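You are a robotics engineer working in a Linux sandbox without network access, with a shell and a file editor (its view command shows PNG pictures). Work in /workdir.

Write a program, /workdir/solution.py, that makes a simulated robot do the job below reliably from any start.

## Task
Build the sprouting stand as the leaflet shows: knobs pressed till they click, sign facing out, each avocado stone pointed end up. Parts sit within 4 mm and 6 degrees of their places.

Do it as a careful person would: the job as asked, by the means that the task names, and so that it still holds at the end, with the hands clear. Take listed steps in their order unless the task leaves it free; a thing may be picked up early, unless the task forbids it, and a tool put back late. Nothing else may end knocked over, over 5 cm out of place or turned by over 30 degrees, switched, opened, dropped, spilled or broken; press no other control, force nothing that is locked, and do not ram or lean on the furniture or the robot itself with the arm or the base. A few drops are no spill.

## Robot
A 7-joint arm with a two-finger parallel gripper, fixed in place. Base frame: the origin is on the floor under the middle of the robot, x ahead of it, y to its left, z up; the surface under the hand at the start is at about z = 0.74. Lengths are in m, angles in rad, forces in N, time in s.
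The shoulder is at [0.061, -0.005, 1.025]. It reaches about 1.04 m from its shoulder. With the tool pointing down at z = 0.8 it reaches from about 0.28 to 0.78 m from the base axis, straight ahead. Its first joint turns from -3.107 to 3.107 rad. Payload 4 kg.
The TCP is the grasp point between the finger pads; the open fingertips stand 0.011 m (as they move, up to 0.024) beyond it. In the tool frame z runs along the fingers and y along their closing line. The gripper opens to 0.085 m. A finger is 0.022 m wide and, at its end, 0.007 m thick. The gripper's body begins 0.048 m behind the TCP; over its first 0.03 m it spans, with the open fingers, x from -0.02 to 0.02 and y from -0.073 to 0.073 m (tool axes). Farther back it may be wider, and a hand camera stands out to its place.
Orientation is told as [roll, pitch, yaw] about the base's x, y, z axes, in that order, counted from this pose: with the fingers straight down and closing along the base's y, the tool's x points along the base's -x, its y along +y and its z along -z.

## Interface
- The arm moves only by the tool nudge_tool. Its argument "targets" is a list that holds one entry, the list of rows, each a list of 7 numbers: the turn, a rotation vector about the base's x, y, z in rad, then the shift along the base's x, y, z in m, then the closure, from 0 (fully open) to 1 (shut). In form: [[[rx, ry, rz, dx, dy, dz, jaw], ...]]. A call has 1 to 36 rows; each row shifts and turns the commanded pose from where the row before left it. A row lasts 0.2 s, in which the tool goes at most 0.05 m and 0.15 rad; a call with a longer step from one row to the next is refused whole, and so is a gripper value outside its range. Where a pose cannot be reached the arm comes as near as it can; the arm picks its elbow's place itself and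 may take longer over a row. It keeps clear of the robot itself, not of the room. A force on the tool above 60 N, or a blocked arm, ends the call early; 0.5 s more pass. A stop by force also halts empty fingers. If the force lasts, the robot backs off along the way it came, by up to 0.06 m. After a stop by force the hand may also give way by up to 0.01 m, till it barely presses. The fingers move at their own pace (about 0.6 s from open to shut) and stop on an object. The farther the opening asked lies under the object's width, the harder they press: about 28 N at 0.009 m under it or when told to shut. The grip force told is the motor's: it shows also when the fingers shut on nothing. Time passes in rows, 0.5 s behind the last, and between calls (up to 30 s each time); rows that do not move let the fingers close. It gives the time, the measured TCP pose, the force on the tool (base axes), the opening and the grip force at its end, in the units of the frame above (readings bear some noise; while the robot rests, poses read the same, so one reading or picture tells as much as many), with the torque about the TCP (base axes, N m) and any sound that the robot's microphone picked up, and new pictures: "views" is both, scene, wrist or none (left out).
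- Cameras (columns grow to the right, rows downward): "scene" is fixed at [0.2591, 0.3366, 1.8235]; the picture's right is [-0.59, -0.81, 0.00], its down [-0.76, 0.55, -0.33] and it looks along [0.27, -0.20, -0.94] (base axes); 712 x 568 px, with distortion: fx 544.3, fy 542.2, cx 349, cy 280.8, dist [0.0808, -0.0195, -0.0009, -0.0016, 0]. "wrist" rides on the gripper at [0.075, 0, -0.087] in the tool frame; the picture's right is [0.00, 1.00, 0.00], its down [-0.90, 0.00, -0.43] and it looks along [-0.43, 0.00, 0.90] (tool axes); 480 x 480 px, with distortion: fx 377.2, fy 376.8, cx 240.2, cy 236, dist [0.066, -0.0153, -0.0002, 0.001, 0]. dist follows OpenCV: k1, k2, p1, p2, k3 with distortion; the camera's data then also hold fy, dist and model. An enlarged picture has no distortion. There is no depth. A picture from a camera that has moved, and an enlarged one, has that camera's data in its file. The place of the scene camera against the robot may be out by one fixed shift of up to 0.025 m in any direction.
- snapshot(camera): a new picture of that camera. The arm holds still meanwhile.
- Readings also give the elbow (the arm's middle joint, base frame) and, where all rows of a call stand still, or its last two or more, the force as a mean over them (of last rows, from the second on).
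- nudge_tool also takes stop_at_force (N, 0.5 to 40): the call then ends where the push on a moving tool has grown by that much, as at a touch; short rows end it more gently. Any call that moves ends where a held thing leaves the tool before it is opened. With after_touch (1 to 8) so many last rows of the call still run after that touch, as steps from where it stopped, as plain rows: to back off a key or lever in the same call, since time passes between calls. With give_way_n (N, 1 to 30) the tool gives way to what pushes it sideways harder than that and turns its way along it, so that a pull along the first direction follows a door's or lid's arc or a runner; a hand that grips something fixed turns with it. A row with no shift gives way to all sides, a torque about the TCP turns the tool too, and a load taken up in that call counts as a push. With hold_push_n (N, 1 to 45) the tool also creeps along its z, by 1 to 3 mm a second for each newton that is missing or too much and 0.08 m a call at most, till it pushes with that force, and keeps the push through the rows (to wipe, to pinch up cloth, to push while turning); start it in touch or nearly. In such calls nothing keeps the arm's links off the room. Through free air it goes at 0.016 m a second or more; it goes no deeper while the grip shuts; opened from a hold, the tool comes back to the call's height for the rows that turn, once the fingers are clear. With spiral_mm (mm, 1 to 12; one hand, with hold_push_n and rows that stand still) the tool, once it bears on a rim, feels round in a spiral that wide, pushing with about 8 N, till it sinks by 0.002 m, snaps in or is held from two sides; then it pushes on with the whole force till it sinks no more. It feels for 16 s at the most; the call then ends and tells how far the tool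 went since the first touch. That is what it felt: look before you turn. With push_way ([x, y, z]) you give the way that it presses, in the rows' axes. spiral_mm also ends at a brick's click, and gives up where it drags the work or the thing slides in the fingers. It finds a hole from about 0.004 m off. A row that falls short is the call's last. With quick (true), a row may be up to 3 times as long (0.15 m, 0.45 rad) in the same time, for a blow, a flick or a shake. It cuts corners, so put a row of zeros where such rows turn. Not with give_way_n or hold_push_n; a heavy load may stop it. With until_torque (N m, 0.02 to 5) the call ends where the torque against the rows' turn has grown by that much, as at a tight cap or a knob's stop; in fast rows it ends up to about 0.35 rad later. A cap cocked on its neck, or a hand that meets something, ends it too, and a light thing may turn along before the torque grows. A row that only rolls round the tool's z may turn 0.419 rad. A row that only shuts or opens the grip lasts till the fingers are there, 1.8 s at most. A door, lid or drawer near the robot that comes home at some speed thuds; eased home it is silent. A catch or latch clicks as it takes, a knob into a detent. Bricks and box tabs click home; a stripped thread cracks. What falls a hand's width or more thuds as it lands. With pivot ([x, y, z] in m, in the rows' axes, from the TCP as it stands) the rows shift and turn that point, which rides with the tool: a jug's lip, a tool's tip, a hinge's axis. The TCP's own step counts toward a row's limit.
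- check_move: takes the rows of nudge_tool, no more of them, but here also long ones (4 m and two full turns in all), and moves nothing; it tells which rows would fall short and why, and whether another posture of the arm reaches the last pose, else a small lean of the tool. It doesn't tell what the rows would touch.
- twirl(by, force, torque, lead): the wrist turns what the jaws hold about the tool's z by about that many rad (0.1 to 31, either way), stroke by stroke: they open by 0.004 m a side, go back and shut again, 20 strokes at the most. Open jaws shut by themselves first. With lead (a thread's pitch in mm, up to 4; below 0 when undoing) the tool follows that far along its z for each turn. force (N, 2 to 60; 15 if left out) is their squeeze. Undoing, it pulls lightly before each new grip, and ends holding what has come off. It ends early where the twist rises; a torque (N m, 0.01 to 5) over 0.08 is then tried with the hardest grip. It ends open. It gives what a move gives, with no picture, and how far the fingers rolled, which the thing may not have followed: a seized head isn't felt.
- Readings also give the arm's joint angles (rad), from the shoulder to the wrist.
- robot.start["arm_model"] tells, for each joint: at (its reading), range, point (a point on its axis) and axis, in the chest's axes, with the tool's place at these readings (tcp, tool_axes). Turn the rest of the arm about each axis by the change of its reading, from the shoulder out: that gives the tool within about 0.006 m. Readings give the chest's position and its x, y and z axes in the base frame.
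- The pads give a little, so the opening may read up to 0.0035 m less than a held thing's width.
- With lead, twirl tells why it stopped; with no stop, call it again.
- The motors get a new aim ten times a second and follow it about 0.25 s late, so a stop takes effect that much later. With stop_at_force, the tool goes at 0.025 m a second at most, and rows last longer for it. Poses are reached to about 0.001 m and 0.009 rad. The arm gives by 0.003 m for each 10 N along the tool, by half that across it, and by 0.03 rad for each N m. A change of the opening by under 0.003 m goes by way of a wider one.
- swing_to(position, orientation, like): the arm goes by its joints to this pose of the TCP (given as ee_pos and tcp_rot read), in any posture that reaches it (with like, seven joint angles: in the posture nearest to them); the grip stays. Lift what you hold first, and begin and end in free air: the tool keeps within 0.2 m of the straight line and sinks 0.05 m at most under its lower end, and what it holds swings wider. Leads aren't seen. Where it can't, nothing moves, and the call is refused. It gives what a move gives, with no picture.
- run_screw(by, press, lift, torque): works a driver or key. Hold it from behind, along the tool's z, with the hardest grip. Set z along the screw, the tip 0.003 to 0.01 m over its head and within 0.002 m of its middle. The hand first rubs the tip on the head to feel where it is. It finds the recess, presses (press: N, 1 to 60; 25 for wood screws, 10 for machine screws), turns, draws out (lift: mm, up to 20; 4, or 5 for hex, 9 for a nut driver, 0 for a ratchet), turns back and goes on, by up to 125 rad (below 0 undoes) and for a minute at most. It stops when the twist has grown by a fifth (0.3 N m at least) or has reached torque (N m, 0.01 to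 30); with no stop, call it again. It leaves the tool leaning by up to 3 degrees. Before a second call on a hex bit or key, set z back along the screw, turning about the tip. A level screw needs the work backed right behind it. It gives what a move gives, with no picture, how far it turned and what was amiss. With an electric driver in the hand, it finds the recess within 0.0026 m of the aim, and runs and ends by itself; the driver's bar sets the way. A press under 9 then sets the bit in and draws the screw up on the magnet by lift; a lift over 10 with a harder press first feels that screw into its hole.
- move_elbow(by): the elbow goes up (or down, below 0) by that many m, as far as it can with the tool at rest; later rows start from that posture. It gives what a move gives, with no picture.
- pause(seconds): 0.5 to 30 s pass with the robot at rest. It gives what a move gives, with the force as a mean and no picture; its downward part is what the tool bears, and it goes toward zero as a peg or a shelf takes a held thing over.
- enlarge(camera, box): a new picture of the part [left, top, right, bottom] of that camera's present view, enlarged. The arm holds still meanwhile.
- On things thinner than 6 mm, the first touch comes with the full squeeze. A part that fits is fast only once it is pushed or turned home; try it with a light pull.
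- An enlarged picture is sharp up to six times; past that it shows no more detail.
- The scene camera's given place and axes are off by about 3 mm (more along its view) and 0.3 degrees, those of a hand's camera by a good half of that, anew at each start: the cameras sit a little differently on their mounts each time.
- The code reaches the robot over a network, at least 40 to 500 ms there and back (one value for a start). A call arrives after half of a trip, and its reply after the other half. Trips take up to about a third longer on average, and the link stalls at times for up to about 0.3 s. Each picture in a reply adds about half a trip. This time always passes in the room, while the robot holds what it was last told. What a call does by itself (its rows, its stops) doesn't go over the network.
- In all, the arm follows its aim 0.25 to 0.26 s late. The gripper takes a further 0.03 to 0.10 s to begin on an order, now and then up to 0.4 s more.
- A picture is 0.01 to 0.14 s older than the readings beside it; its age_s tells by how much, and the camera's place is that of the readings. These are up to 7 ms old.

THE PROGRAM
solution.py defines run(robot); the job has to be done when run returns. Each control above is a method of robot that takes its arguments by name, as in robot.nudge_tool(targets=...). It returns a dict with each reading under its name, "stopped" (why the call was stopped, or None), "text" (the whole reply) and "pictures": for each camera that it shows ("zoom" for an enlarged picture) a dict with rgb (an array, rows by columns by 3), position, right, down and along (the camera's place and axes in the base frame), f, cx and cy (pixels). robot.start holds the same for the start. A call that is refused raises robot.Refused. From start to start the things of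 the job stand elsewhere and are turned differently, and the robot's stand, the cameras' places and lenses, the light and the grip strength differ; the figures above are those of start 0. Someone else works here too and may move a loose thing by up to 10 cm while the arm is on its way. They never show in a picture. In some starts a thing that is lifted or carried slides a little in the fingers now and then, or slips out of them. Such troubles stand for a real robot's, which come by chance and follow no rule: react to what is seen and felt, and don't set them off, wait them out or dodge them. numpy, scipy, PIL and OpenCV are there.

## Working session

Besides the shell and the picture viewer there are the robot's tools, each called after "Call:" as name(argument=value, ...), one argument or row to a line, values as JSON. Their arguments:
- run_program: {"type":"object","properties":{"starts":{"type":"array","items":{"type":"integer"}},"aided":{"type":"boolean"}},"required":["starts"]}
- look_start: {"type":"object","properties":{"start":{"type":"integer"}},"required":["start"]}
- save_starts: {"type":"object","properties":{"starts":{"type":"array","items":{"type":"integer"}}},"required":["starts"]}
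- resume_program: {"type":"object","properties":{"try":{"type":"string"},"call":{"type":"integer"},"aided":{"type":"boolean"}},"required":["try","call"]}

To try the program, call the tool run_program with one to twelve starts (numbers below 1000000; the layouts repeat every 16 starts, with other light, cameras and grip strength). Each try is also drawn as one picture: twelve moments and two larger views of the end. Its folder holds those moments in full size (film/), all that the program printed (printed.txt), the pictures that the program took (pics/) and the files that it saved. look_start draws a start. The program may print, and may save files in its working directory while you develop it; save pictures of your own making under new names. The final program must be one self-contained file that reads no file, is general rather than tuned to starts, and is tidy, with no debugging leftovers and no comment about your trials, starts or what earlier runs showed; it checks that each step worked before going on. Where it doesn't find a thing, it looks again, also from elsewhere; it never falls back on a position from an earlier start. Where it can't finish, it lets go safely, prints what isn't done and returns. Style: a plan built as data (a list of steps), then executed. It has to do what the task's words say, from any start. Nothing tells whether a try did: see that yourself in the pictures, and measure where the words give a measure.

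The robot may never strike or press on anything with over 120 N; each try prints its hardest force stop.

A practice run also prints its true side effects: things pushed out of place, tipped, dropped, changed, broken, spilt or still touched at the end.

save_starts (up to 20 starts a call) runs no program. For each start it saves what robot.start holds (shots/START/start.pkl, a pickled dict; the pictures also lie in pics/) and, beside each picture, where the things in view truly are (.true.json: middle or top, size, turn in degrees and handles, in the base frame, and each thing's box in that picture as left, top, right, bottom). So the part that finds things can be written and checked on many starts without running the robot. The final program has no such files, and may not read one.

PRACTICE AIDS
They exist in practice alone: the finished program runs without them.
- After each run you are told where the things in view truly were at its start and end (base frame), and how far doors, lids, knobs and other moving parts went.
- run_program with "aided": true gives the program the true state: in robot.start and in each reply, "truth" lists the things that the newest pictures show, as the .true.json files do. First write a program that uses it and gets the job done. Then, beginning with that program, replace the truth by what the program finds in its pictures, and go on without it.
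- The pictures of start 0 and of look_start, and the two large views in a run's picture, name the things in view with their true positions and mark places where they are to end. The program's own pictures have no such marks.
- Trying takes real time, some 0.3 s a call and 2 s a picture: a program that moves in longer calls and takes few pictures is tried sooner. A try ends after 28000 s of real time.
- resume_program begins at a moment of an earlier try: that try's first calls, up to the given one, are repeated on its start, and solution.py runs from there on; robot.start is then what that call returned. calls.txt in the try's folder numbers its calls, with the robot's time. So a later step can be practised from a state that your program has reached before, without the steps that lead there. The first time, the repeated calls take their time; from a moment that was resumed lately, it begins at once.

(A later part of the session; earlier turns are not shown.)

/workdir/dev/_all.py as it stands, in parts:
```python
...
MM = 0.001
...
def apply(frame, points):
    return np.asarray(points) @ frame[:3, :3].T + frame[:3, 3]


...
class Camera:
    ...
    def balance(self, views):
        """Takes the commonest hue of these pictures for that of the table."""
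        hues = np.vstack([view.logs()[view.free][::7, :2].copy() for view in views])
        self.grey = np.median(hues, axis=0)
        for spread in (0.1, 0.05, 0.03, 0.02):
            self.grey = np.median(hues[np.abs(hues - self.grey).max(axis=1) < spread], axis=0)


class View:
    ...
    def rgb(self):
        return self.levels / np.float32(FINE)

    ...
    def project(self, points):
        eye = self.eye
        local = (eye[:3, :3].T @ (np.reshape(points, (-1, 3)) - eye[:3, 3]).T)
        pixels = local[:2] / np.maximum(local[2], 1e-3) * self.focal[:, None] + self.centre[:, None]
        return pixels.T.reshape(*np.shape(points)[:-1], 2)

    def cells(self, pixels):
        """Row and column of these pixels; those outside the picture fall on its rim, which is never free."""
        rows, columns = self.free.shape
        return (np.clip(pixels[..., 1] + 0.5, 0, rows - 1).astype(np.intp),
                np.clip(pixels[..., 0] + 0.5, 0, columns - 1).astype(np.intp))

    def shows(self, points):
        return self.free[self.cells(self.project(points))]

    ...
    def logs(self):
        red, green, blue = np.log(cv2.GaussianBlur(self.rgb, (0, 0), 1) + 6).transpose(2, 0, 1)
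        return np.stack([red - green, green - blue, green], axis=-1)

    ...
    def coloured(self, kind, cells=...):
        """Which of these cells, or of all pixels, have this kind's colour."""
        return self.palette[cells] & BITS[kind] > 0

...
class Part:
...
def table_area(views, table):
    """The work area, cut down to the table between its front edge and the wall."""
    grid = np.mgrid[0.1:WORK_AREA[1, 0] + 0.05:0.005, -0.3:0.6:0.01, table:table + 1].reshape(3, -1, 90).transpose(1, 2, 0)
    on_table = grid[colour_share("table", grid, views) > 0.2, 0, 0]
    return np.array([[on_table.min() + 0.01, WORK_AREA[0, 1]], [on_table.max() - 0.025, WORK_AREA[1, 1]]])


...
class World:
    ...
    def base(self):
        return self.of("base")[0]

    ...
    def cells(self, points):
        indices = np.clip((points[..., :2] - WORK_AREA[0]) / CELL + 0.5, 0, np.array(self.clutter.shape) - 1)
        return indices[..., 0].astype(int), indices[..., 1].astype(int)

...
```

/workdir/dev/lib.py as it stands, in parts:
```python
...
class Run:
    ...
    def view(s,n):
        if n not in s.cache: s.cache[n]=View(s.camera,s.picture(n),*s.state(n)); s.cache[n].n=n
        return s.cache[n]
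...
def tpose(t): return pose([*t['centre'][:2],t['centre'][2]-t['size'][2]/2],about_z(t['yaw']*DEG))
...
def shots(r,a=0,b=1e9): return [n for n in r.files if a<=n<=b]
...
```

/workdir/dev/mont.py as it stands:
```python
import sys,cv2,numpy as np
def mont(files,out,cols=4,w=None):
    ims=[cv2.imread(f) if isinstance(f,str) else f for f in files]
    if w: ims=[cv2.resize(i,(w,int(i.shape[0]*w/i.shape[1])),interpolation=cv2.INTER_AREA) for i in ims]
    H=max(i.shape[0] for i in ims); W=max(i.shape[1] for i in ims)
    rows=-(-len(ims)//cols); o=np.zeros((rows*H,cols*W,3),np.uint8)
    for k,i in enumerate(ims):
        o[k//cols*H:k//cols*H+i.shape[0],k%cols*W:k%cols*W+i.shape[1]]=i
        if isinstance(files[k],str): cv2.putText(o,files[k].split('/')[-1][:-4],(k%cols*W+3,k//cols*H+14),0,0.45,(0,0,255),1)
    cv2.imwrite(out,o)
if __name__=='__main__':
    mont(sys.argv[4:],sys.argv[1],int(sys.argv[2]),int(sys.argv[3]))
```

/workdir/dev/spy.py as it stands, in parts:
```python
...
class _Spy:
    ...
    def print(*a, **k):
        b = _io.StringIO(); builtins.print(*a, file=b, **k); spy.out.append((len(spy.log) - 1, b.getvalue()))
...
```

Call:
run_program(
  starts=[200,201,202,203,204,205,206,207,208,209,210,211],
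  aided=true,
)

```text
start 200: the program ran to its end; ended at 585 s after 289 calls; force stops 0; side effects: none; picture: runs/034_start200/film.png
truly, at the start (base frame, m): slotted oak base middle [0.56, 0.287, 0.755], turned -91.0 degrees; end board middle [0.472, 0.62, 0.79], turned 13.0 degrees; end board middle [0.521, 0.631, 0.79], turned 13.0 degrees; chalk sign middle [0.421, 0.608, 0.774], turned -77.0 degrees; holed deck middle [0.714, 0.239, 0.752], turned -98.0 degrees; clear beaker middle [0.533, 0.053, 0.786], turned -179.0 degrees; sprouting collar middle [0.461, 0.0, 0.75], turned 108.0 degrees; avocado stone middle [0.484, 0.486, 0.767], turned -94.0 degrees; clear beaker middle [0.632, 0.024, 0.786], turned 115.0 degrees; sprouting collar middle [0.658, -0.062, 0.75], turned 28.0 degrees; avocado stone middle [0.55, 0.481, 0.767], turned -94.0 degrees; clear beaker middle [0.459, 0.109, 0.786], turned 0.0 degrees; sprouting collar middle [0.76, -0.079, 0.75], turned 32.0 degrees; avocado stone middle [0.632, 0.59, 0.763], turned -49.0 degrees; wooden knob middle [0.447, 0.281, 0.75], turned -70.0 degrees; wooden knob middle [0.47, 0.164, 0.75], turned -163.0 degrees
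truly, at the end (base frame, m): slotted oak base middle [0.56, 0.287, 0.755], turned -91.0 degrees; end board middle [0.569, 0.407, 0.797], turned 89.0 degrees; chalk sign middle [0.518, 0.287, 0.781], turned -91.0 degrees; holed deck middle [0.714, 0.239, 0.752], turned -98.0 degrees; sprouting collar middle [0.461, 0.0, 0.75], turned 108.0 degrees; avocado stone middle [0.484, 0.486, 0.767], turned -94.0 degrees; clear beaker middle [0.632, 0.024, 0.786], turned 115.0 degrees; sprouting collar middle [0.658, -0.062, 0.75], turned 28.0 degrees; avocado stone middle [0.55, 0.481, 0.767], turned -94.0 degrees; clear beaker middle [0.459, 0.109, 0.786], turned 0.0 degrees; sprouting collar middle [0.76, -0.079, 0.75], turned 32.0 degrees; avocado stone middle [0.632, 0.59, 0.763], turned -49.0 degrees; wooden knob middle [0.447, 0.281, 0.75], turned -70.0 degrees; wooden knob middle [0.47, 0.164, 0.75], turned -163.0 degrees; deck rest middle [0.686, 0.279, 0.747], turned -90.0 degrees; stone rack middle [0.55, 0.481, 0.746], turned -94.0 degrees
The stand is built. 222 MB

start 201: the program ran to its end; ended at 538 s after 248 calls; force stops 0; side effects: none; picture: runs/034_start201/film.png
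truly, at the start (base frame, m): slotted oak base middle [0.435, 0.129, 0.755], turned -8.0 degrees; end board middle [0.6, 0.487, 0.79], turned 5.0 degrees; end board middle [0.65, 0.492, 0.79], turned 5.0 degrees; chalk sign middle [0.549, 0.482, 0.774], turned -85.0 degrees; holed deck middle [0.706, 0.176, 0.757], turned -84.0 degrees; clear beaker middle [0.318, -0.081, 0.786], turned 179.0 degrees; sprouting collar middle [0.682, -0.079, 0.75], turned 12.0 degrees; avocado stone middle [0.331, 0.362, 0.763], turned 60.0 degrees; clear beaker middle [0.673, -0.166, 0.786], turned 57.0 degrees; sprouting collar middle [0.477, -0.029, 0.75], turned -115.0 degrees; avocado stone middle [0.541, 0.311, 0.767], turned -121.0 degrees; clear beaker middle [0.377, -0.009, 0.786], turned -168.0 degrees; sprouting collar middle [0.875, -0.115, 0.75], turned 115.0 degrees; avocado stone middle [0.725, 0.451, 0.763], turned -82.0 degrees; wooden knob middle [0.607, -0.073, 0.75], turned -37.0 degrees; wooden knob middle [0.375, -0.065, 0.75], turned 0.0 degrees
truly, at the end (base frame, m): slotted oak base middle [0.435, 0.129, 0.755], turned -8.0 degrees; end board middle [0.317, 0.154, 0.797], turned 172.0 degrees; end board middle [0.555, 0.119, 0.797], turned 171.0 degrees; chalk sign middle [0.429, 0.088, 0.781], turned -8.0 degrees; holed deck middle [0.706, 0.176, 0.757], turned -84.0 degrees; clear beaker middle [0.318, -0.081, 0.786], turned 179.0 degrees; sprouting collar middle [0.682, -0.079, 0.75], turned 12.0 degrees; avocado stone middle [0.331, 0.362, 0.763], turned 60.0 degrees; clear beaker middle [0.673, -0.166, 0.786], turned 57.0 degrees; sprouting collar middle [0.477, -0.029, 0.75], turned -115.0 degrees; avocado stone middle [0.54, 0.311, 0.767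], turned -120.0 degrees; clear beaker middle [0.377, -0.009, 0.786], turned -168.0 degrees; sprouting collar middle [0.875, -0.115, 0.75], turned 115.0 degrees; avocado stone middle [0.725, 0.451, 0.763], turned -82.0 degrees; wooden knob middle [0.607, -0.073, 0.75], turned -37.0 degrees; wooden knob middle [0.375, -0.065, 0.75], turned 0.0 degrees
The stand is built. 215 MB

start 202: the program ran to its end; ended at 759 s after 352 calls; force stops 0; side effects: none; picture: runs/034_start202/film.png
truly, at the start (base frame, m): slotted oak base middle [0.541, 0.239, 0.755], turned -90.0 degrees; end board middle [0.469, 0.579, 0.79], turned -3.0 degrees; end board middle [0.519, 0.576, 0.79], turned -3.0 degrees; chalk sign middle [0.417, 0.582, 0.774], turned -93.0 degrees; holed deck middle [0.674, 0.236, 0.758], turned 90.0 degrees; clear beaker middle [0.723, 0.037, 0.786], turned 55.0 degrees; sprouting collar middle [0.835, -0.052, 0.75], turned 112.0 degrees; avocado stone middle [0.388, 0.42, 0.763], turned 159.0 degrees; clear beaker middle [0.591, -0.096, 0.786], turned -32.0 degrees; sprouting collar middle [0.404, 0.171, 0.75], turned -71.0 degrees; avocado stone middle [0.57, 0.43, 0.767], turned -90.0 degrees; clear beaker middle [0.569, 0.0, 0.786], turned -31.0 degrees; sprouting collar middle [0.701, -0.075, 0.75], turned 72.0 degrees; avocado stone middle [0.723, 0.491, 0.763], turned 160.0 degrees; wooden knob middle [0.445, 0.311, 0.75], turned 87.0 degrees; wooden knob middle [0.398, -0.013, 0.75], turned -127.0 degrees
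truly, at the end (base frame, m): slotted oak base middle [0.541, 0.239, 0.755], turned -90.0 degrees; end board middle [0.548, 0.359, 0.797], turned 90.0 degrees; chalk sign middle [0.5, 0.239, 0.781], turned -89.0 degrees; holed deck middle [0.674, 0.236, 0.758], turned 90.0 degrees; clear beaker middle [0.723, 0.037, 0.786], turned 55.0 degrees; sprouting collar middle [0.835, -0.052, 0.75], turned 112.0 degrees; avocado stone middle [0.388, 0.42, 0.763], turned 159.0 degrees; clear beaker middle [0.591, -0.096, 0.786], turned -32.0 degrees; sprouting collar middle [0.404, 0.171, 0.75], turned -71.0 degrees; avocado stone middle [0.57, 0.43, 0.767], turned -90.0 degrees; clear beaker middle [0.569, 0.0, 0.786], turned -31.0 degrees; sprouting collar middle [0.701, -0.075, 0.75], turned 72.0 degrees; avocado stone middle [0.723, 0.491, 0.763], turned 160.0 degrees; wooden knob middle [0.445, 0.311, 0.75], turned 87.0 degrees; wooden knob middle [0.398, -0.013, 0.75], turned -127.0 degrees; deck rest middle [0.696, 0.217, 0.747], turned -85.0 degrees
The stand is built. 247 MB

start 203: the program ran to its end; ended at 510 s after 248 calls; force stops 0; side effects: none; picture: runs/034_start203/film.png
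truly, at the start (base frame, m): slotted oak base middle [0.429, 0.197, 0.755], turned -16.0 degrees; end board middle [0.47, 0.581, 0.79], turned 23.0 degrees; end board middle [0.516, 0.601, 0.79], turned 23.0 degrees; chalk sign middle [0.422, 0.56, 0.774], turned -67.0 degrees; holed deck middle [0.68, 0.241, 0.758], turned -85.0 degrees; clear beaker middle [0.874, -0.087, 0.786], turned 74.0 degrees; sprouting collar middle [0.481, -0.042, 0.75], turned -98.0 degrees; avocado stone middle [0.341, 0.389, 0.763], turned 57.0 degrees; clear beaker middle [0.635, 0.036, 0.786], turned -81.0 degrees; sprouting collar middle [0.606, -0.101, 0.75], turned -58.0 degrees; avocado stone middle [0.6, 0.421, 0.767], turned -92.0 degrees; clear beaker middle [0.57, 0.04, 0.786], turned 87.0 degrees; sprouting collar middle [0.716, -0.04, 0.75], turned -57.0 degrees; avocado stone middle [0.698, 0.548, 0.763], turned -47.0 degrees; wooden knob middle [0.404, 0.009, 0.75], turned -174.0 degrees; wooden knob middle [0.452, 0.043, 0.75], turned 156.0 degrees
truly, at the end (base frame, m): slotted oak base middle [0.429, 0.197, 0.755], turned -16.0 degrees; end board middle [0.315, 0.236, 0.797], turned -16.0 degrees; end board middle [0.546, 0.172, 0.797], turned -16.0 degrees; chalk sign middle [0.417, 0.157, 0.781], turned -16.0 degrees; holed deck middle [0.68, 0.241, 0.758], turned -85.0 degrees; clear beaker middle [0.874, -0.087, 0.786], turned 74.0 degrees; sprouting collar middle [0.481, -0.042, 0.75], turned -98.0 degrees; avocado stone middle [0.341, 0.389, 0.763], turned 57.0 degrees; clear beaker middle [0.635, 0.036, 0.786], turned -81.0 degrees; sprouting collar middle [0.606, -0.101, 0.75], turned -58.0 degrees; avocado stone middle [0.6, 0.421, 0.767], turned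 -92.0 degrees; clear beaker middle [0.57, 0.04, 0.786], turned 87.0 degrees; sprouting collar middle [0.716, -0.04, 0.75], turned -57.0 degrees; avocado stone middle [0.698, 0.548, 0.763], turned -47.0 degrees; wooden knob middle [0.404, 0.009, 0.75], turned -174.0 degrees; wooden knob middle [0.452, 0.043, 0.75], turned 156.0 degrees
The stand is built. 217 MB

start 204: the program ran to its end; ended at 755 s after 338 calls; force stops 0; side effects: none; picture: runs/034_start204/film.png
truly, at the start (base frame, m): slotted oak base middle [0.417, 0.181, 0.755], turned 14.0 degrees; end board middle [0.467, 0.554, 0.79], turned -18.0 degrees; end board middle [0.515, 0.539, 0.79], turned -18.0 degrees; chalk sign middle [0.418, 0.57, 0.774], turned -108.0 degrees; holed deck middle [0.689, 0.303, 0.757], turned -104.0 degrees; clear beaker middle [0.54, -0.061, 0.786], turned 66.0 degrees; sprouting collar middle [0.717, -0.124, 0.75], turned -64.0 degrees; avocado stone middle [0.452, 0.423, 0.767], turned -88.0 degrees; clear beaker middle [0.524, 0.328, 0.786], turned 137.0 degrees; sprouting collar middle [0.671, -0.034, 0.75], turned -100.0 degrees; avocado stone middle [0.518, 0.425, 0.767], turned -88.0 degrees; clear beaker middle [0.522, 0.034, 0.786], turned 61.0 degrees; sprouting collar middle [0.867, -0.069, 0.75], turned 126.0 degrees; avocado stone middle [0.627, 0.576, 0.763], turned 70.0 degrees; wooden knob middle [0.399, -0.027, 0.75], turned -35.0 degrees; wooden knob middle [0.441, 0.04, 0.75], turned -95.0 degrees
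truly, at the end (base frame, m): slotted oak base middle [0.417, 0.181, 0.755], turned 14.0 degrees; end board middle [0.531, 0.217, 0.797], turned 14.0 degrees; end board middle [0.298, 0.161, 0.797], turned -166.0 degrees; chalk sign middle [0.426, 0.141, 0.781], turned 14.0 degrees; holed deck middle [0.689, 0.303, 0.757], turned -104.0 degrees; clear beaker middle [0.54, -0.061, 0.786], turned 66.0 degrees; sprouting collar middle [0.717, -0.124, 0.75], turned -64.0 degrees; avocado stone middle [0.452, 0.421, 0.767], turned -84.0 degrees; clear beaker middle [0.524, 0.328, 0.786], turned 137.0 degrees; sprouting collar middle [0.671, -0.034, 0.75], turned -100.0 degrees; avocado stone middle [0.518, 0.425, 0.767], turned -89.0 degrees; clear beaker middle [0.522, 0.034, 0.786], turned 61.0 degrees; sprouting collar middle [0.867, -0.069, 0.75], turned 126.0 degrees; avocado stone middle [0.627, 0.576, 0.763], turned 70.0 degrees; wooden knob middle [0.399, -0.027, 0.75], turned -35.0 degrees; wooden knob middle [0.441, 0.04, 0.75], turned -95.0 degrees
The stand is built. 216 MB

start 205: the program ran to its end; ended at 432 s after 238 calls; force stops 0; side effects: none; picture: runs/034_start205/film.png
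truly, at the start (base frame, m): slotted oak base middle [0.48, 0.119, 0.755], turned -33.0 degrees; end board middle [0.56, 0.486, 0.79], turned -22.0 degrees; end board middle [0.606, 0.467, 0.79], turned -22.0 degrees; chalk sign middle [0.512, 0.505, 0.774], turned -112.0 degrees; holed deck middle [0.7, 0.12, 0.758], turned -90.0 degrees; clear beaker middle [0.38, -0.147, 0.786], turned -75.0 degrees; sprouting collar middle [0.552, -0.061, 0.75], turned -84.0 degrees; avocado stone middle [0.434, 0.357, 0.767], turned -86.0 degrees; clear beaker middle [0.636, -0.076, 0.786], turned 68.0 degrees; sprouting collar middle [0.682, -0.206, 0.75], turned 126.0 degrees; avocado stone middle [0.499, 0.362, 0.767], turned -86.0 degrees; clear beaker middle [0.716, -0.107, 0.786], turned -90.0 degrees; sprouting collar middle [0.775, -0.195, 0.75], turned 36.0 degrees; avocado stone middle [0.665, 0.304, 0.763], turned 152.0 degrees; wooden knob middle [0.477, -0.155, 0.75], turned 108.0 degrees; wooden knob middle [0.603, -0.146, 0.75], turned 35.0 degrees
truly, at the end (base frame, m): slotted oak base middle [0.48, 0.119, 0.755], turned -33.0 degrees; end board middle [0.56, 0.486, 0.79], turned -22.0 degrees; end board middle [0.606, 0.467, 0.79], turned -22.0 degrees; chalk sign middle [0.512, 0.505, 0.774], turned -112.0 degrees; holed deck middle [0.7, 0.12, 0.758], turned -90.0 degrees; clear beaker middle [0.38, -0.147, 0.786], turned -75.0 degrees; sprouting collar middle [0.552, -0.061, 0.75], turned -84.0 degrees; avocado stone middle [0.434, 0.357, 0.767], turned -86.0 degrees; clear beaker middle [0.636, -0.076, 0.786], turned 68.0 degrees; sprouting collar middle [0.682, -0.206, 0.75], turned 126.0 degrees; avocado stone middle [0.499, 0.362, 0.767],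 turned -86.0 degrees; clear beaker middle [0.716, -0.107, 0.786], turned -90.0 degrees; sprouting collar middle [0.775, -0.195, 0.75], turned 36.0 degrees; avocado stone middle [0.665, 0.304, 0.763], turned 152.0 degrees; wooden knob middle [0.477, -0.155, 0.75], turned 108.0 degrees; wooden knob middle [0.603, -0.146, 0.75], turned 35.0 degrees
Not done: left end board, right end board, sign 214 MB

start 206: the program ran to its end; ended at 2246 s after 745 calls; force stops 0; side effects: none; picture: runs/034_start206/film.png
truly, at the start (base frame, m): slotted oak base middle [0.55, 0.225, 0.755], turned -90.0 degrees; end board middle [0.554, 0.568, 0.79], turned -3.0 degrees; end board middle [0.604, 0.565, 0.79], turned -3.0 degrees; chalk sign middle [0.502, 0.571, 0.774], turned -93.0 degrees; holed deck middle [0.682, 0.226, 0.758], turned -92.0 degrees; clear beaker middle [0.775, -0.091, 0.786], turned -104.0 degrees; sprouting collar middle [0.397, 0.219, 0.75], turned -79.0 degrees; avocado stone middle [0.423, 0.408, 0.763], turned -17.0 degrees; clear beaker middle [0.409, 0.07, 0.786], turned 137.0 degrees; sprouting collar middle [0.729, 0.025, 0.75], turned -57.0 degrees; avocado stone middle [0.57, 0.426, 0.767], turned -101.0 degrees; clear beaker middle [0.394, -0.03, 0.786], turned -113.0 degrees; sprouting collar middle [0.584, -0.036, 0.75], turned 15.0 degrees; avocado stone middle [0.682, 0.517, 0.763], turned 133.0 degrees; wooden knob middle [0.405, 0.336, 0.75], turned -126.0 degrees; wooden knob middle [0.691, -0.135, 0.75], turned -93.0 degrees
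truly, at the end (base frame, m): slotted oak base middle [0.55, 0.225, 0.755], turned -90.0 degrees; end board middle [0.574, 0.476, 0.763], turned -96.0 degrees; end board middle [0.558, 0.345, 0.797], turned 90.0 degrees; chalk sign middle [0.502, 0.571, 0.774], turned -93.0 degrees; holed deck middle [0.682, 0.226, 0.758], turned -92.0 degrees; clear beaker middle [0.775, -0.091, 0.786], turned -104.0 degrees; sprouting collar middle [0.397, 0.219, 0.75], turned -79.0 degrees; avocado stone middle [0.423, 0.408, 0.763], turned -17.0 degrees; clear beaker middle [0.409, 0.07, 0.786], turned 137.0 degrees; sprouting collar middle [0.729, 0.025, 0.75], turned -57.0 degrees; avocado stone middle [0.57, 0.424, 0.767], turned -98.0 degrees; clear beaker middle [0.394, -0.03, 0.786], turned -113.0 degrees; sprouting collar middle [0.584, -0.036, 0.75], turned 15.0 degrees; avocado stone middle [0.682, 0.517, 0.763], turned 133.0 degrees; wooden knob middle [0.405, 0.336, 0.75], turned -126.0 degrees; wooden knob middle [0.691, -0.135, 0.75], turned -93.0 degrees
).get('BUDGET', 1500): raise RuntimeError('dev budget used up')
                                                             ^^^^^^^^^^^^^^^^^^^^^^^^^^^^^^^^^^^^^^^^
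RuntimeError: dev budget used up 283 MB

start 207: the program ran to its end; ended at 1221 s after 572 calls; force stops 0; side effects: none; picture: runs/034_start207/film.png
truly, at the start (base frame, m): slotted oak base middle [0.571, 0.227, 0.755], turned -89.0 degrees; end board middle [0.53, 0.542, 0.79], turned 5.0 degrees; end board middle [0.58, 0.546, 0.79], turned 5.0 degrees; chalk sign middle [0.479, 0.538, 0.774], turned -85.0 degrees; holed deck middle [0.685, 0.225, 0.758], turned -90.0 degrees; clear beaker middle [0.324, -0.037, 0.786], turned 89.0 degrees; sprouting collar middle [0.519, -0.032, 0.75], turned 109.0 degrees; avocado stone middle [0.41, 0.375, 0.763], turned 153.0 degrees; clear beaker middle [0.656, 0.018, 0.786], turned 145.0 degrees; sprouting collar middle [0.408, 0.209, 0.75], turned -174.0 degrees; avocado stone middle [0.637, 0.422, 0.767], turned -82.0 degrees; clear beaker middle [0.668, -0.061, 0.786], turned 179.0 degrees; sprouting collar middle [0.738, -0.074, 0.75], turned -79.0 degrees; avocado stone middle [0.778, 0.561, 0.763], turned -179.0 degrees; wooden knob middle [0.459, 0.081, 0.75], turned -152.0 degrees; wooden knob middle [0.482, 0.166, 0.75], turned 72.0 degrees
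truly, at the end (base frame, m): slotted oak base middle [0.571, 0.227, 0.755], turned -89.0 degrees; end board middle [0.577, 0.347, 0.797], turned 91.0 degrees; end board middle [0.582, 0.107, 0.797], turned 91.0 degrees; chalk sign middle [0.539, 0.436, 0.751], turned 92.0 degrees; holed deck middle [0.685, 0.225, 0.758], turned -90.0 degrees; clear beaker middle [0.324, -0.037, 0.786], turned 89.0 degrees; sprouting collar middle [0.519, -0.032, 0.75], turned 109.0 degrees; avocado stone middle [0.41, 0.375, 0.763], turned 153.0 degrees; clear beaker middle [0.656, 0.018, 0.786], turned 145.0 degrees; sprouting collar middle [0.408, 0.209, 0.75], turned -174.0 degrees; avocado stone middle [0.637, 0.422, 0.767], turned -82.0 degrees; clear beaker middle [0.668, -0.061, 0.786], turned 179.0 degrees; sprouting collar middle [0.738, -0.074, 0.75], turned -79.0 degrees; avocado stone middle [0.778, 0.561, 0.763], turned -179.0 degrees; wooden knob middle [0.459, 0.081, 0.75], turned -152.0 degrees; wooden knob middle [0.482, 0.166, 0.75], turned 72.0 degrees
Not done: sign 218 MB

start 208: the program ran to its end; ended at 944 s after 445 calls; force stops 0; side effects: none; picture: runs/034_start208/film.png
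truly, at the start (base frame, m): slotted oak base middle [0.396, 0.079, 0.755], turned -1.0 degrees; end board middle [0.606, 0.478, 0.79], turned 0.0 degrees; end board middle [0.656, 0.478, 0.79], turned 0.0 degrees; chalk sign middle [0.554, 0.477, 0.774], turned -90.0 degrees; holed deck middle [0.611, 0.192, 0.751], turned -86.0 degrees; clear beaker middle [0.475, -0.039, 0.786], turned -83.0 degrees; sprouting collar middle [0.554, -0.099, 0.75], turned -90.0 degrees; avocado stone middle [0.5, 0.378, 0.767], turned -92.0 degrees; clear beaker middle [0.571, -0.029, 0.786], turned -94.0 degrees; sprouting collar middle [0.651, -0.145, 0.75], turned -63.0 degrees; avocado stone middle [0.566, 0.375, 0.767], turned -92.0 degrees; clear beaker middle [0.7, -0.04, 0.786], turned 88.0 degrees; sprouting collar middle [0.78, -0.144, 0.75], turned 32.0 degrees; avocado stone middle [0.716, 0.371, 0.763], turned -7.0 degrees; wooden knob middle [0.338, -0.044, 0.75], turned -62.0 degrees; wooden knob middle [0.478, 0.268, 0.75], turned -72.0 degrees
truly, at the end (base frame, m): slotted oak base middle [0.396, 0.079, 0.755], turned -1.0 degrees; end board middle [0.276, 0.09, 0.797], turned -1.0 degrees; chalk sign middle [0.396, 0.038, 0.781], turned -2.0 degrees; holed deck middle [0.611, 0.192, 0.751], turned -86.0 degrees; clear beaker middle [0.475, -0.039, 0.786], turned -83.0 degrees; sprouting collar middle [0.554, -0.099, 0.75], turned -90.0 degrees; avocado stone middle [0.5, 0.378, 0.767], turned -92.0 degrees; clear beaker middle [0.571, -0.029, 0.786], turned -94.0 degrees; sprouting collar middle [0.651, -0.145, 0.75], turned -63.0 degrees; avocado stone middle [0.565, 0.375, 0.767], turned -92.0 degrees; clear beaker middle [0.7, -0.04, 0.786], turned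 88.0 degrees; sprouting collar middle [0.78, -0.144, 0.75], turned 32.0 degrees; avocado stone middle [0.716, 0.371, 0.763], turned -7.0 degrees; wooden knob middle [0.338, -0.044, 0.75], turned -62.0 degrees; wooden knob middle [0.478, 0.268, 0.75], turned -72.0 degrees; thumb nut middle [0.46, -0.17, 0.748], turned -90.0 degrees
The stand is built. 220 MB

start 209: the program ran to its end; ended at 670 s after 318 calls; force stops 0; side effects: none; picture: runs/034_start209/film.png
truly, at the start (base frame, m): slotted oak base middle [0.467, 0.156, 0.755], turned -167.0 degrees; end board middle [0.608, 0.428, 0.79], turned -2.0 degrees; end board middle [0.658, 0.426, 0.79], turned -2.0 degrees; chalk sign middle [0.556, 0.429, 0.774], turned -92.0 degrees; holed deck middle [0.735, 0.128, 0.758], turned -89.0 degrees; clear beaker middle [0.384, -0.034, 0.786], turned 111.0 degrees; sprouting collar middle [0.592, -0.139, 0.75], turned -88.0 degrees; avocado stone middle [0.47, 0.306, 0.763], turned -53.0 degrees; clear beaker middle [0.599, -0.031, 0.786], turned -57.0 degrees; sprouting collar middle [0.741, -0.199, 0.75], turned -167.0 degrees; avocado stone middle [0.629, 0.321, 0.767], turned -86.0 degrees; clear beaker middle [0.702, -0.084, 0.786], turned 14.0 degrees; sprouting collar middle [0.884, -0.178, 0.75], turned -32.0 degrees; avocado stone middle [0.747, 0.392, 0.763], turned -84.0 degrees; wooden knob middle [0.508, -0.017, 0.75], turned 116.0 degrees; wooden knob middle [0.451, 0.013, 0.75], turned -98.0 degrees
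truly, at the end (base frame, m): slotted oak base middle [0.467, 0.156, 0.755], turned -167.0 degrees; end board middle [0.586, 0.175, 0.797], turned 13.0 degrees; end board middle [0.351, 0.12, 0.797], turned -167.0 degrees; chalk sign middle [0.457, 0.196, 0.781], turned -167.0 degrees; holed deck middle [0.735, 0.128, 0.758], turned -89.0 degrees; clear beaker middle [0.384, -0.034, 0.786], turned 111.0 degrees; sprouting collar middle [0.592, -0.139, 0.75], turned -88.0 degrees; avocado stone middle [0.47, 0.306, 0.763], turned -53.0 degrees; clear beaker middle [0.599, -0.031, 0.786], turned -57.0 degrees; sprouting collar middle [0.741, -0.199, 0.75], turned -167.0 degrees; avocado stone middle [0.629, 0.321, 0.767], turned -86.0 degrees; clear beaker middle [0.702, -0.084, 0.786], turned 14.0 degrees; sprouting collar middle [0.884, -0.178, 0.75], turned -32.0 degrees; avocado stone middle [0.747, 0.392, 0.763], turned -84.0 degrees; wooden knob middle [0.508, -0.017, 0.75], turned 116.0 degrees; wooden knob middle [0.451, 0.013, 0.75], turned -98.0 degrees
The stand is built. 215 MB

start 210: the program ran to its end; ended at 700 s after 277 calls; force stops 0; side effects: none; picture: runs/034_start210/film.png
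truly, at the start (base frame, m): slotted oak base middle [0.553, 0.292, 0.755], turned -92.0 degrees; end board middle [0.459, 0.61, 0.79], turned -33.0 degrees; end board middle [0.501, 0.583, 0.79], turned -33.0 degrees; chalk sign middle [0.415, 0.639, 0.774], turned -123.0 degrees; holed deck middle [0.677, 0.287, 0.758], turned -95.0 degrees; clear beaker middle [0.329, 0.155, 0.786], turned 172.0 degrees; sprouting collar middle [0.404, 0.273, 0.75], turned -6.0 degrees; avocado stone middle [0.394, 0.46, 0.763], turned 6.0 degrees; clear beaker middle [0.708, 0.082, 0.786], turned -72.0 degrees; sprouting collar middle [0.604, 0.066, 0.75], turned -13.0 degrees; avocado stone middle [0.57, 0.48, 0.767], turned -90.0 degrees; clear beaker middle [0.437, 0.068, 0.786], turned 130.0 degrees; sprouting collar middle [0.598, -0.029, 0.75], turned 75.0 degrees; avocado stone middle [0.699, 0.597, 0.763], turned -2.0 degrees; wooden knob middle [0.42, 0.394, 0.75], turned -136.0 degrees; wooden knob middle [0.513, 0.07, 0.75], turned -174.0 degrees
truly, at the end (base frame, m): slotted oak base middle [0.553, 0.292, 0.755], turned -92.0 degrees; end board middle [0.565, 0.411, 0.797], turned -92.0 degrees; chalk sign middle [0.512, 0.293, 0.781], turned -92.0 degrees; holed deck middle [0.677, 0.287, 0.758], turned -95.0 degrees; clear beaker middle [0.329, 0.155, 0.786], turned 172.0 degrees; sprouting collar middle [0.404, 0.273, 0.75], turned -6.0 degrees; avocado stone middle [0.394, 0.46, 0.763], turned 6.0 degrees; clear beaker middle [0.708, 0.082, 0.786], turned -72.0 degrees; sprouting collar middle [0.604, 0.066, 0.75], turned -13.0 degrees; avocado stone middle [0.57, 0.48, 0.767], turned -90.0 degrees; clear beaker middle [0.437, 0.068, 0.786], turned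 130.0 degrees; sprouting collar middle [0.598, -0.029, 0.75], turned 75.0 degrees; avocado stone middle [0.699, 0.597, 0.763], turned -2.0 degrees; wooden knob middle [0.42, 0.394, 0.75], turned -136.0 degrees; deck rest middle [0.677, 0.287, 0.747], turned -95.0 degrees; stone rack middle [0.57, 0.48, 0.746], turned -90.0 degrees
The stand is built. 218 MB

start 211: the program ran to its end; ended at 490 s after 227 calls; force stops 0; side effects: none; picture: runs/034_start211/film.png
truly, at the start (base frame, m): slotted oak base middle [0.49, 0.185, 0.755], turned -135.0 degrees; end board middle [0.561, 0.52, 0.79], turned 1.0 degrees; end board middle [0.611, 0.521, 0.79], turned 1.0 degrees; chalk sign middle [0.509, 0.518, 0.774], turned -89.0 degrees; holed deck middle [0.701, 0.108, 0.758], turned -96.0 degrees; clear beaker middle [0.62, -0.098, 0.786], turned 153.0 degrees; sprouting collar middle [0.539, -0.065, 0.75], turned 157.0 degrees; avocado stone middle [0.331, 0.368, 0.763], turned 8.0 degrees; clear beaker middle [0.808, -0.187, 0.786], turned -37.0 degrees; sprouting collar middle [0.337, -0.023, 0.75], turned -2.0 degrees; avocado stone middle [0.639, 0.402, 0.767], turned -77.0 degrees; clear beaker middle [0.768, -0.069, 0.786], turned 87.0 degrees; sprouting collar middle [0.685, -0.172, 0.75], turned -88.0 degrees; avocado stone middle [0.694, 0.542, 0.763], turned -44.0 degrees; wooden knob middle [0.3, 0.095, 0.75], turned 98.0 degrees; wooden knob middle [0.431, -0.003, 0.75], turned 55.0 degrees
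truly, at the end (base frame, m): slotted oak base middle [0.49, 0.185, 0.755], turned -135.0 degrees; end board middle [0.58, 0.265, 0.797], turned 45.0 degrees; end board middle [0.411, 0.095, 0.797], turned -134.0 degrees; chalk sign middle [0.46, 0.214, 0.781], turned -134.0 degrees; holed deck middle [0.701, 0.108, 0.758], turned -96.0 degrees; clear beaker middle [0.62, -0.098, 0.786], turned 153.0 degrees; sprouting collar middle [0.539, -0.065, 0.75], turned 157.0 degrees; avocado stone middle [0.331, 0.368, 0.763], turned 8.0 degrees; clear beaker middle [0.808, -0.187, 0.786], turned -37.0 degrees; sprouting collar middle [0.337, -0.023, 0.75], turned -2.0 degrees; avocado stone middle [0.639, 0.402, 0.767], turned -77.0 degrees; clear beaker middle [0.768, -0.069, 0.786], turned 87.0 degrees; sprouting collar middle [0.685, -0.172, 0.75], turned -88.0 degrees; avocado stone middle [0.694, 0.542, 0.763], turned -44.0 degrees; wooden knob middle [0.3, 0.095, 0.75], turned 98.0 degrees; wooden knob middle [0.431, -0.003, 0.75], turned 55.0 degrees
The stand is built. 214 MB
```

```bash
cd /workdir; echo "=== 205"; cut -c1-200 runs/034_start205/out.txt | head -70
```

```text
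=== 205
[23]    search base 0 0.07@154,-262,755t0 1.4s
[44]    support base(154.6,-262.2,755.7 y-92.7 t0.0) 0.03
[44]    support base(154.6,-262.2,755.7 y-92.7 t0.0) 0.09
[44]    support base(154.6,-262.2,755.7 y-92.7 t0.0) 0.06
[44]    support base(154.6,-262.2,755.7 y-92.7 t0.0) 0.05
[44]    support base(154.6,-262.2,755.7 y-92.7 t0.0) 0.06
[44]    support base(154.6,-262.2,755.7 y-92.7 t0.0) 0.08
[44]    support base(153.4,-261.3,755.8 y87.5 t0.0) 0.07
[44]    support base(153.4,-261.3,755.8 y87.5 t0.0) 0.07
[44]    support base(153.4,-261.3,755.8 y87.5 t0.0) 0.08
[44]    support base(153.4,-261.3,755.8 y87.5 t0.0) 0.08
[44]    support base(153.4,-261.3,755.8 y87.5 t0.0) 0.06
[44]    support base(153.4,-261.3,755.8 y87.5 t0.0) 0.05
[71]    search base 0 0.06@146,-262,755t0 1.4s
[95]    support base(144.0,-261.7,755.7 y-82.6 t0.0) 0.09
[95]    support base(144.0,-261.7,755.7 y-82.6 t0.0) 0.06
[95]    support base(144.0,-261.7,755.7 y-82.6 t0.0) 0.07
[95]    support base(144.0,-261.7,755.7 y-82.6 t0.0) 0.06
[95]    support base(144.0,-261.7,755.7 y-82.6 t0.0) 0.07
[95]    support base(144.0,-261.7,755.7 y-82.6 t0.0) 0.07
[95]    support base(145.1,-261.8,755.2 y97.2 t0.0) 0.11
[95]    support base(145.1,-261.8,755.2 y97.2 t0.0) 0.05
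[95]    support base(145.1,-261.8,755.2 y97.2 t0.0) 0.05
[95]    support base(145.1,-261.8,755.2 y97.2 t0.0) 0.07
[95]    support base(145.1,-261.8,755.2 y97.2 t0.0) 0.06
[95]    support base(145.1,-261.8,755.2 y97.2 t0.0) 0.07
[144]    search base 0 0.06@178,-261,755t0 1.4s
[164]    support base(177.8,-262.2,755.3 y-43.0 t0.0) 0.08
[164]    support base(177.8,-262.2,755.3 y-43.0 t0.0) 0.06
[164]    support base(177.8,-262.2,755.3 y-43.0 t0.0) 0.04
[164]    support base(177.8,-262.2,755.3 y-43.0 t0.0) 0.05
[164]    support base(177.8,-262.2,755.3 y-43.0 t0.0) 0.05
[164]    support base(177.8,-262.2,755.3 y-43.0 t0.0) 0.05
[164]    support base(176.2,-260.0,754.8 y137.3 t0.0) 0.05
[164]    support base(176.2,-260.0,754.8 y137.3 t0.0) 0.04
[164]    support base(176.2,-260.0,754.8 y137.3 t0.0) 0.04
[164]    support base(176.2,-260.0,754.8 y137.3 t0.0) 0.03
[164]    support base(176.2,-260.0,754.8 y137.3 t0.0) 0.06
[164]    support base(176.2,-260.0,754.8 y137.3 t0.0) 0.04
[213]    search base 0 0.30@143,-240,755t0 1.5s
[236]    support base(141.5,-240.1,754.4 y-90.1 t0.0) 0.14
[236]    support base(141.5,-240.1,754.4 y-90.1 t0.0) 0.08
[236]    support base(141.5,-240.1,754.4 y-90.1 t0.0) 0.17
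[236]    support base(141.5,-240.1,754.4 y-90.1 t0.0) 0.06
[236]    support base(141.5,-240.1,754.4 y-90.1 t0.0) 0.08
[236]    support base(141.5,-240.1,754.4 y-90.1 t0.0) 0.06
[236]    support base(141.5,-241.4,753.9 y90.3 t0.0) 0.29
[236]    support base(141.5,-241.4,753.9 y90.3 t0.0) 0.04
[236]    support base(141.5,-241.4,753.9 y90.3 t0.0) 0.18
[236]    support base(141.5,-241.4,753.9 y90.3 t0.0) 0.10
[236]    support base(141.5,-241.4,753.9 y90.3 t0.0) 0.08
[236]    support base(141.5,-241.4,753.9 y90.3 t0.0) 0.10
[236] Giving up: did not find the base
[236] free_hand 
[238] Not done: left end board, right end board, sign
```

```bash
cd /workdir && for s in 206 207; do echo "=== $s"; grep -vE "support|load |relocate|aim_at|survey|review|find_all|free_hand" runs/034_start$s/out.txt | cut -c1-160 | awk '/DEVDROP/{n++} n>=1' | head -60; done
```

```text
=== 206
[67] DEVDROP 2 3
[68] left end board: the part left the fingers
[96]    search board 0 0.21@604,397,790t0 0.17@504,596,790t0 0.15@554,569,790t0 4.1s
[96]    search board 1 0.40@617,548,785t93 0.36@613,419,745t94 0.34@529,437,744t90 0.33@606,563,795t3 0.24@574,477,760t89 40.2s
[96]    search board 2 0.56@612,564,789t13 0.33@574,476,769t120 0.29@509,440,751t92 0.26@614,552,780t90 0.25@583,460,763t68 113.7s
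[96] examine board(611.7,564.0,788.8 y-3.6 t13.2) False
[105]    search board 0 0.14@604,566,790t0 1.7s
[105]    search board 1 0.25@616,535,803t15 0.22@614,593,767t87 0.19@583,551,775t89 0.17@612,565,800t2 0.14@619,578,780t94 5.0s
[105]    search board 2 0.33@612,564,789t15 0.22@579,537,794t90 0.19@598,560,772t92 0.18@584,567,783t88 0.18@593,530,778t145 10.2s
[105] examine board(612.6,419.4,744.7 y-82.3 t93.6) False
[114]    search board 0 0.13@624,402,790t0 0.10@608,450,790t0 0.09@587,446,790t0 0.07@595,405,790t0 1.4s
[114]    search board 1 0.22@634,434,745t94 0.15@605,412,791t31 0.15@613,419,742t93 0.13@595,450,758t94 0.13@608,401,769t95 4.7s
[114]    search board 2 0.23@631,410,753t89 0.23@592,446,778t39 0.22@583,447,784t56 0.18@624,405,793t34 0.13@600,446,792t143 9.2s
[114] examine board(528.9,437.2,743.7 y-98.9 t89.5) False
[123]    search board 0 0.19@527,415,790t0 0.14@543,435,790t0 0.10@547,461,790t0 0.09@515,439,790t0 1.4s
[123]    search board 1 0.29@528,437,745t92 0.19@546,411,781t93 0.15@552,468,797t91 0.13@508,434,757t84 0.11@559,462,820t15 4.7s
[123]    search board 2 0.20@545,434,750t94 0.17@557,469,778t145 0.17@507,439,752t90 0.13@559,463,809t37 0.08@515,421,770t53 8.3s
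[123] examine board(574.5,475.8,768.9 y-79.7 t119.6) False
[131]    search board 0 0.12@556,496,790t0 0.10@585,457,790t0 0.09@559,477,790t0 0.09@547,450,790t0 0.07@576,449,790t0 1.6s
[131]    search board 1 0.15@596,481,744t91 0.15@574,477,758t98 0.14@572,469,773t93 0.12@556,473,790t16 0.12@581,452,792t15 5.1s
[131]    search board 2 0.31@575,473,759t113 0.18@590,469,775t142 0.17@591,455,760t70 0.15@570,456,767t89 0.12@582,461,773t71 9.5s
[131] examine board(614.2,552.1,779.9 y170.0 t90.4) False
[140]    search board 0  1.3s
[140]    search board 1 0.22@616,535,803t14 0.21@619,580,779t91 0.19@582,571,772t91 0.13@598,531,760t92 4.2s
[140]    search board 2 0.25@598,552,777t91 0.24@599,566,765t90 0.20@580,547,785t90 0.17@581,570,793t87 0.16@580,533,793t94 9.9s
[164]    search board 0 0.20@491,-400,790t0 0.11@554,569,790t0 4.6s
[164]    search board 1 0.34@613,420,743t92 0.29@529,437,744t89 0.23@490,-401,804t23 0.19@574,477,762t97 0.18@582,460,773t81 42.1s
[164]    search board 2 0.35@582,460,768t60 0.33@575,476,768t118 0.28@529,439,754t83 0.22@631,416,749t92 0.15@533,563,767t122 109.7s
[164] examine board(581.9,459.6,768.1 y-77.3 t59.9) False
[173]    search board 0 0.10@557,486,790t0 0.09@582,437,790t0 0.06@578,486,790t0 1.4s
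[173]    search board 1 0.17@557,462,821t27 0.17@581,460,775t85 0.16@573,473,790t15 0.13@567,484,799t89 0.13@586,459,760t87 4.7s
[173]    search board 2 0.22@583,463,779t124 0.21@579,486,772t89 0.21@582,462,768t82 0.18@580,471,757t88 0.14@569,467,790t90 9.9s
[173] examine board(489.8,-400.8,804.1 y-15.4 t23.3) False
[186]    search board 0 0.19@492,-398,790t0 0.13@519,-371,790t0 0.13@510,-412,790t0 1.2s
[186]    search board 1 0.22@507,-370,786t2 0.20@501,-397,769t94 0.20@487,-416,806t16 3.6s
[186]    search board 2 0.22@507,-371,782t165 0.20@495,-411,777t90 0.19@508,-414,756t94 0.16@486,-417,767t94 0.15@508,-373,794t15 6.7s
[186] examine board(603.4,562.7,794.4 y-1.9 t3.6) False
[195]    search board 0 0.09@593,534,790t0 1.3s
[195]    search board 1 0.26@594,570,775t93 0.18@617,553,799t3 0.17@570,538,758t94 0.14@599,543,774t88 4.5s
[195]    search board 2 0.25@593,532,769t130 0.24@577,543,789t90 0.23@597,560,772t95 0.22@577,554,779t91 0.11@576,530,762t93 10.0s
[195] examine board(558.3,104.4,811.4 y-90.0 t1.5) False
[205]    search board 0  1.4s
[205]    search board 1 0.22@557,106,795t1 0.20@545,81,765t90 0.20@529,85,784t93 0.16@576,131,775t88 3.9s
[205]    search board 2 0.17@540,104,770t90 0.16@577,125,771t109 0.13@525,114,804t36 0.11@525,135,811t35 7.1s
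[205] work_on left end board
[205] left end board: a board is nowhere to be seen
[231]    search board 0 0.29@528,-358,790t0 0.25@496,-406,790t0 0.20@491,-414,790t0 0.14@555,569,790t0 4.3s
[231]    search board 1 0.40@607,562,812t7 0.36@619,554,761t96 0.33@529,437,743t90 0.32@612,418,746t90 0.29@573,536,822t92 48.1s
[231]    search board 2 0.34@946,223,779t95 0.33@575,476,769t118 0.30@955,-321,781t162 0.29@783,181,774t87 0.29@509,441,752t91 144.3s
[231] examine board(606.8,562.4,812.1 y-2.6 t6.6) False
[243]    search board 0  1.4s
[243]    search board 1 0.23@616,546,784t89 0.21@604,565,812t1 0.16@593,563,814t2 0.08@603,570,792t30 4.6s
[243]    search board 2 0.20@581,559,769t124 0.18@594,550,781t55 9.6s
[243] examine board(619.0,553.8,760.9 y-4.4 t95.9) False
[252]    search board 0 0.10@620,533,790t0 0.06@609,556,790t0 1.2s
[252]    search board 1 0.22@586,565,774t90 0.12@621,547,766t89 0.12@599,530,758t89 4.0s
[252]    search board 2 0.26@583,557,771t90 0.20@589,544,780t88 0.18@592,560,796t127 8.7s
[252] examine board(945.8,222.6,779.4 y162.1 t95.4) False
[260]    search board 0  0.0s
[260]    search board 1 0.19@956,207,784t94 0.18@952,190,805t16 0.16@956,217,806t23 0.11@953,239,783t90 0.08@911,234,751t94 1.6s
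=== 207
[65] DEVDROP 1 2
[66] left end board: the part left the fingers
[94]    search board 0 0.46@530,542,790t0 0.24@511,-372,790t0 4.5s
[94] examine board(530.2,541.7,790.1 y5.3 t1.2) False
[105]    search board 0 0.52@529,542,790t0 1.6s
[105]    search board 1 0.53@530,542,790t0 0.22@566,547,797t1 0.17@557,542,805t17 0.15@553,539,775t87 5.8s
[105]    search board 2 0.25@563,544,784t123 0.21@554,539,770t87 0.20@534,542,782t162 0.20@528,546,786t90 0.15@513,533,764t94 12.5s
[105] work_on left end board
[105] pick_up Move(0.3 board(529.5,542.2,789.9 y5.0 t0.3) w55.8 lean10)
[113] insert left end board [-120.    8.   12.]
[126]   inspect board(576.9,346.3,797.2 y-88.8 t0.3) left end board -> None board(577.2,346.1,796.1 y-87.9 t0.4) 0.1s
[126] work_on right end board
[126] pick_up Move(0.5 board(579.8,546.0,790.2 y5.0 t0.0) w55.8 lean15)
[136] insert right end board [120.   8.  12.]
[148]   inspect board(581.7,106.1,797.2 y-89.1 t0.7) right end board -> None board(581.6,106.8,796.5 y-88.4 t0.7) 0.1s
[148] work_on sign
[148] pick_up Move(0.0 sign(478.0,537.7,774.2 y-85.6 t0.0) w80 lean0)
[157] insert sign [  0.  -41.4  12. ]
[158] DEVDROP 7 8
[159] sign: the part left the fingers
[186]    search sign 0 0.14@487,-356,774t0 0.13@559,455,774t0 0.11@538,426,774t0 0.11@519,-329,774t0 0.11@548,437,774t0 2.0s
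[186]    search sign 1 0.56@538,436,752t71 0.29@538,435,764t102 0.26@556,437,753t85 0.26@665,-372,794t15 0.23@539,415,754t103 5.2s
[186] examine sign(538.4,436.2,751.7 y91.5 t71.1) False
[196]    search sign 0  0.0s
[196]    search sign 1  0.1s
[196]    search sign 2 0.14@568,404,770t19 1.1s
[196]   read_sign sign(539.0,435.6,751.2 y91.2 t71.0) [v189 v192 v196] -> 0.30 sign(539.0,435.6,751.2 y91.2 t109.0) 0.1s
[196] work_on sign
[196] sign: found no way to take hold of it
[223]    search sign 0 0.20@557,-332,774t0 0.18@524,462,774t0 0.17@560,-328,774t0 0.14@534,448,774t0 0.14@563,456,774t0 1.9s
[223]    search sign 1 0.54@539,436,752t109 0.29@539,416,751t108 0.29@538,436,764t78 0.28@556,437,753t86 0.23@555,-331,767t2 6.0s
[223] examine sign(538.8,436.2,751.6 y-88.5 t109.0) False
[232]    search sign 0  0.0s
[232]    search sign 1 0.06@549,425,742t88 0.5s
[232]    search sign 2 0.15@568,403,769t19 0.09@545,461,774t89 0.09@552,440,764t36 0.9s
[232]   read_sign sign(538.5,436.4,750.8 y-88.4 t108.9) [v226 v228 v232] -> 0.31 sign(538.5,436.4,750.8 y91.6 t108.9) 0.1s
[232] work_on sign
[232] sign: found no way to take hold of it
[260]    search sign 0 0.20@542,-306,774t0 0.19@559,-296,774t0 0.18@533,461,774t0 0.13@561,455,774t0 0.13@535,429,774t0 1.9s
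[260]    search sign 1 0.55@538,436,752t71 0.38@539,436,745t86 0.32@539,416,752t108 0.30@537,436,766t101 0.25@550,458,741t93 5.5s
[260] examine sign(538.3,435.7,752.5 y91.4 t70.9) False
[270]    search sign 0  0.0s
[270]    search sign 1 0.08@549,445,742t89 0.5s
[270]    search sign 2 0.12@569,403,769t19 0.6s
[270]   read_sign sign(538.7,435.9,750.8 y91.7 t71.1) [v263 v266 v270] -> 0.31 sign(538.7,435.9,750.8 y91.7 t108.9) 0.1s
[270] work_on sign
[270] sign: found no way to take hold of it
[298]    search sign 0 0.17@487,-357,774t0 0.17@530,461,774t0 0.14@554,411,774t0 0.14@539,405,774t0 0.14@549,441,774t0 1.8s
[298]    search sign 1 0.54@539,436,752t109 0.24@550,458,742t95 0.23@540,411,749t98 0.18@546,433,755t86 0.17@552,438,747t93 4.9s
[298] examine sign(538.5,436.1,751.9 y-88.7 t109.0) False
[308]    search sign 0  0.0s
[308]    search sign 1  0.1s
[308]    search sign 2  0.6s
[308]   read_sign sign(538.9,435.8,750.7 y-88.4 t109.1) [v301 v304 v308] -> 0.36 sign(538.9,435.8,750.7 y91.6 t109.1) 0.1s
[308] work_on sign
[308] sign: found no way to take hold of it
[336]    search sign 0 0.16@499,-343,774t0 0.16@545,464,774t0 0.14@533,460,774t0 0.12@539,407,774t0 0.12@480,-374,774t0 1.6s
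[336]    search sign 1 0.55@539,436,751t109 0.38@666,-380,778t13 0.32@664,-372,793t16 0.32@538,436,763t81 0.24@539,417,753t101 4.3s
[336] examine sign(539.0,436.3,751.4 y-88.4 t108.9) False
[346]    search sign 0  0.0s
```

```bash
cd /workdir/dev && cat > q57.py <<'EOF'
from lib import *
r=Run('034_start205'); V=[r.view(n) for n in shots(r,0,23)]; r.camera.balance(V); print('grey',r.camera.grey*100, table_area(V,.74))
t=[t for t in r.log[0]['truth'] if 'base' in t['name']][0]; base=Part('base',tpose(t))
ims=[];ms=[]
for v in V:
    ims.append(cv2.resize(np.clip(v.rgb[...,::-1],0,255).astype(np.uint8),(320,320)))
    m=np.zeros((480,480,3),np.uint8); m[v.coloured('table')]=(90,90,90); m[v.coloured('base')]=(0,100,255); m[v.coloured('deck')]=(0,255,0);m[v.coloured('stone')]=(0,0,160)
    ms.append(cv2.resize(m,(320,320)))
    p=apply(base.place,np.mgrid[-100:101:20,-20:40:10,30:31].reshape(3,-1).T*MM); p=p[v.shows(p)]
    if len(p): print(v.n,len(p),np.percentile(v.logs()[v.cells(v.project(p))]-np.r_[r.camera.grey,np.median(v.logs()[...,2][v.coloured('table')])],[10,50,90],axis=0).T.round(2).tolist(),v.coloured('table').mean().round(2))
ims.append(ims[0]*0); ms.append(ms[0]*0)
cv2.imwrite('/tmp/c.png',np.vstack([np.hstack(x) for x in (ims[:6],ms[:6],ims[6:],ms[6:])]))
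EOF
export OMP_NUM_THREADS=1 OPENBLAS_NUM_THREADS=1; rm -f /tmp/c.png; timeout 300 python q57.py
```

```text
grey [-0.01  0.01] [[ 0.11 -0.42]
 [ 1.04  0.82]]
5 55 [[-0.0, 0.0, 0.0], [0.15, 0.19, 0.23], [-0.0, -0.0, 0.0]] 0.56
7 66 [[-0.0, 0.0, 0.0], [0.0, 0.06, 0.21], [-0.0, -0.0, 0.0]] 0.51
9 43 [[-0.0, 0.0, 0.0], [0.03, 0.17, 0.25], [-0.0, 0.0, 0.0]] 0.62
19 12 [[-0.0, -0.0, 0.0], [0.09, 0.13, 0.17], [-0.0, 0.0, 0.0]] 0.47
21 11 [[-0.0, 0.0, 0.0], [0.15, 0.18, 0.21], [-0.0, 0.0, 0.0]] 0.43
```

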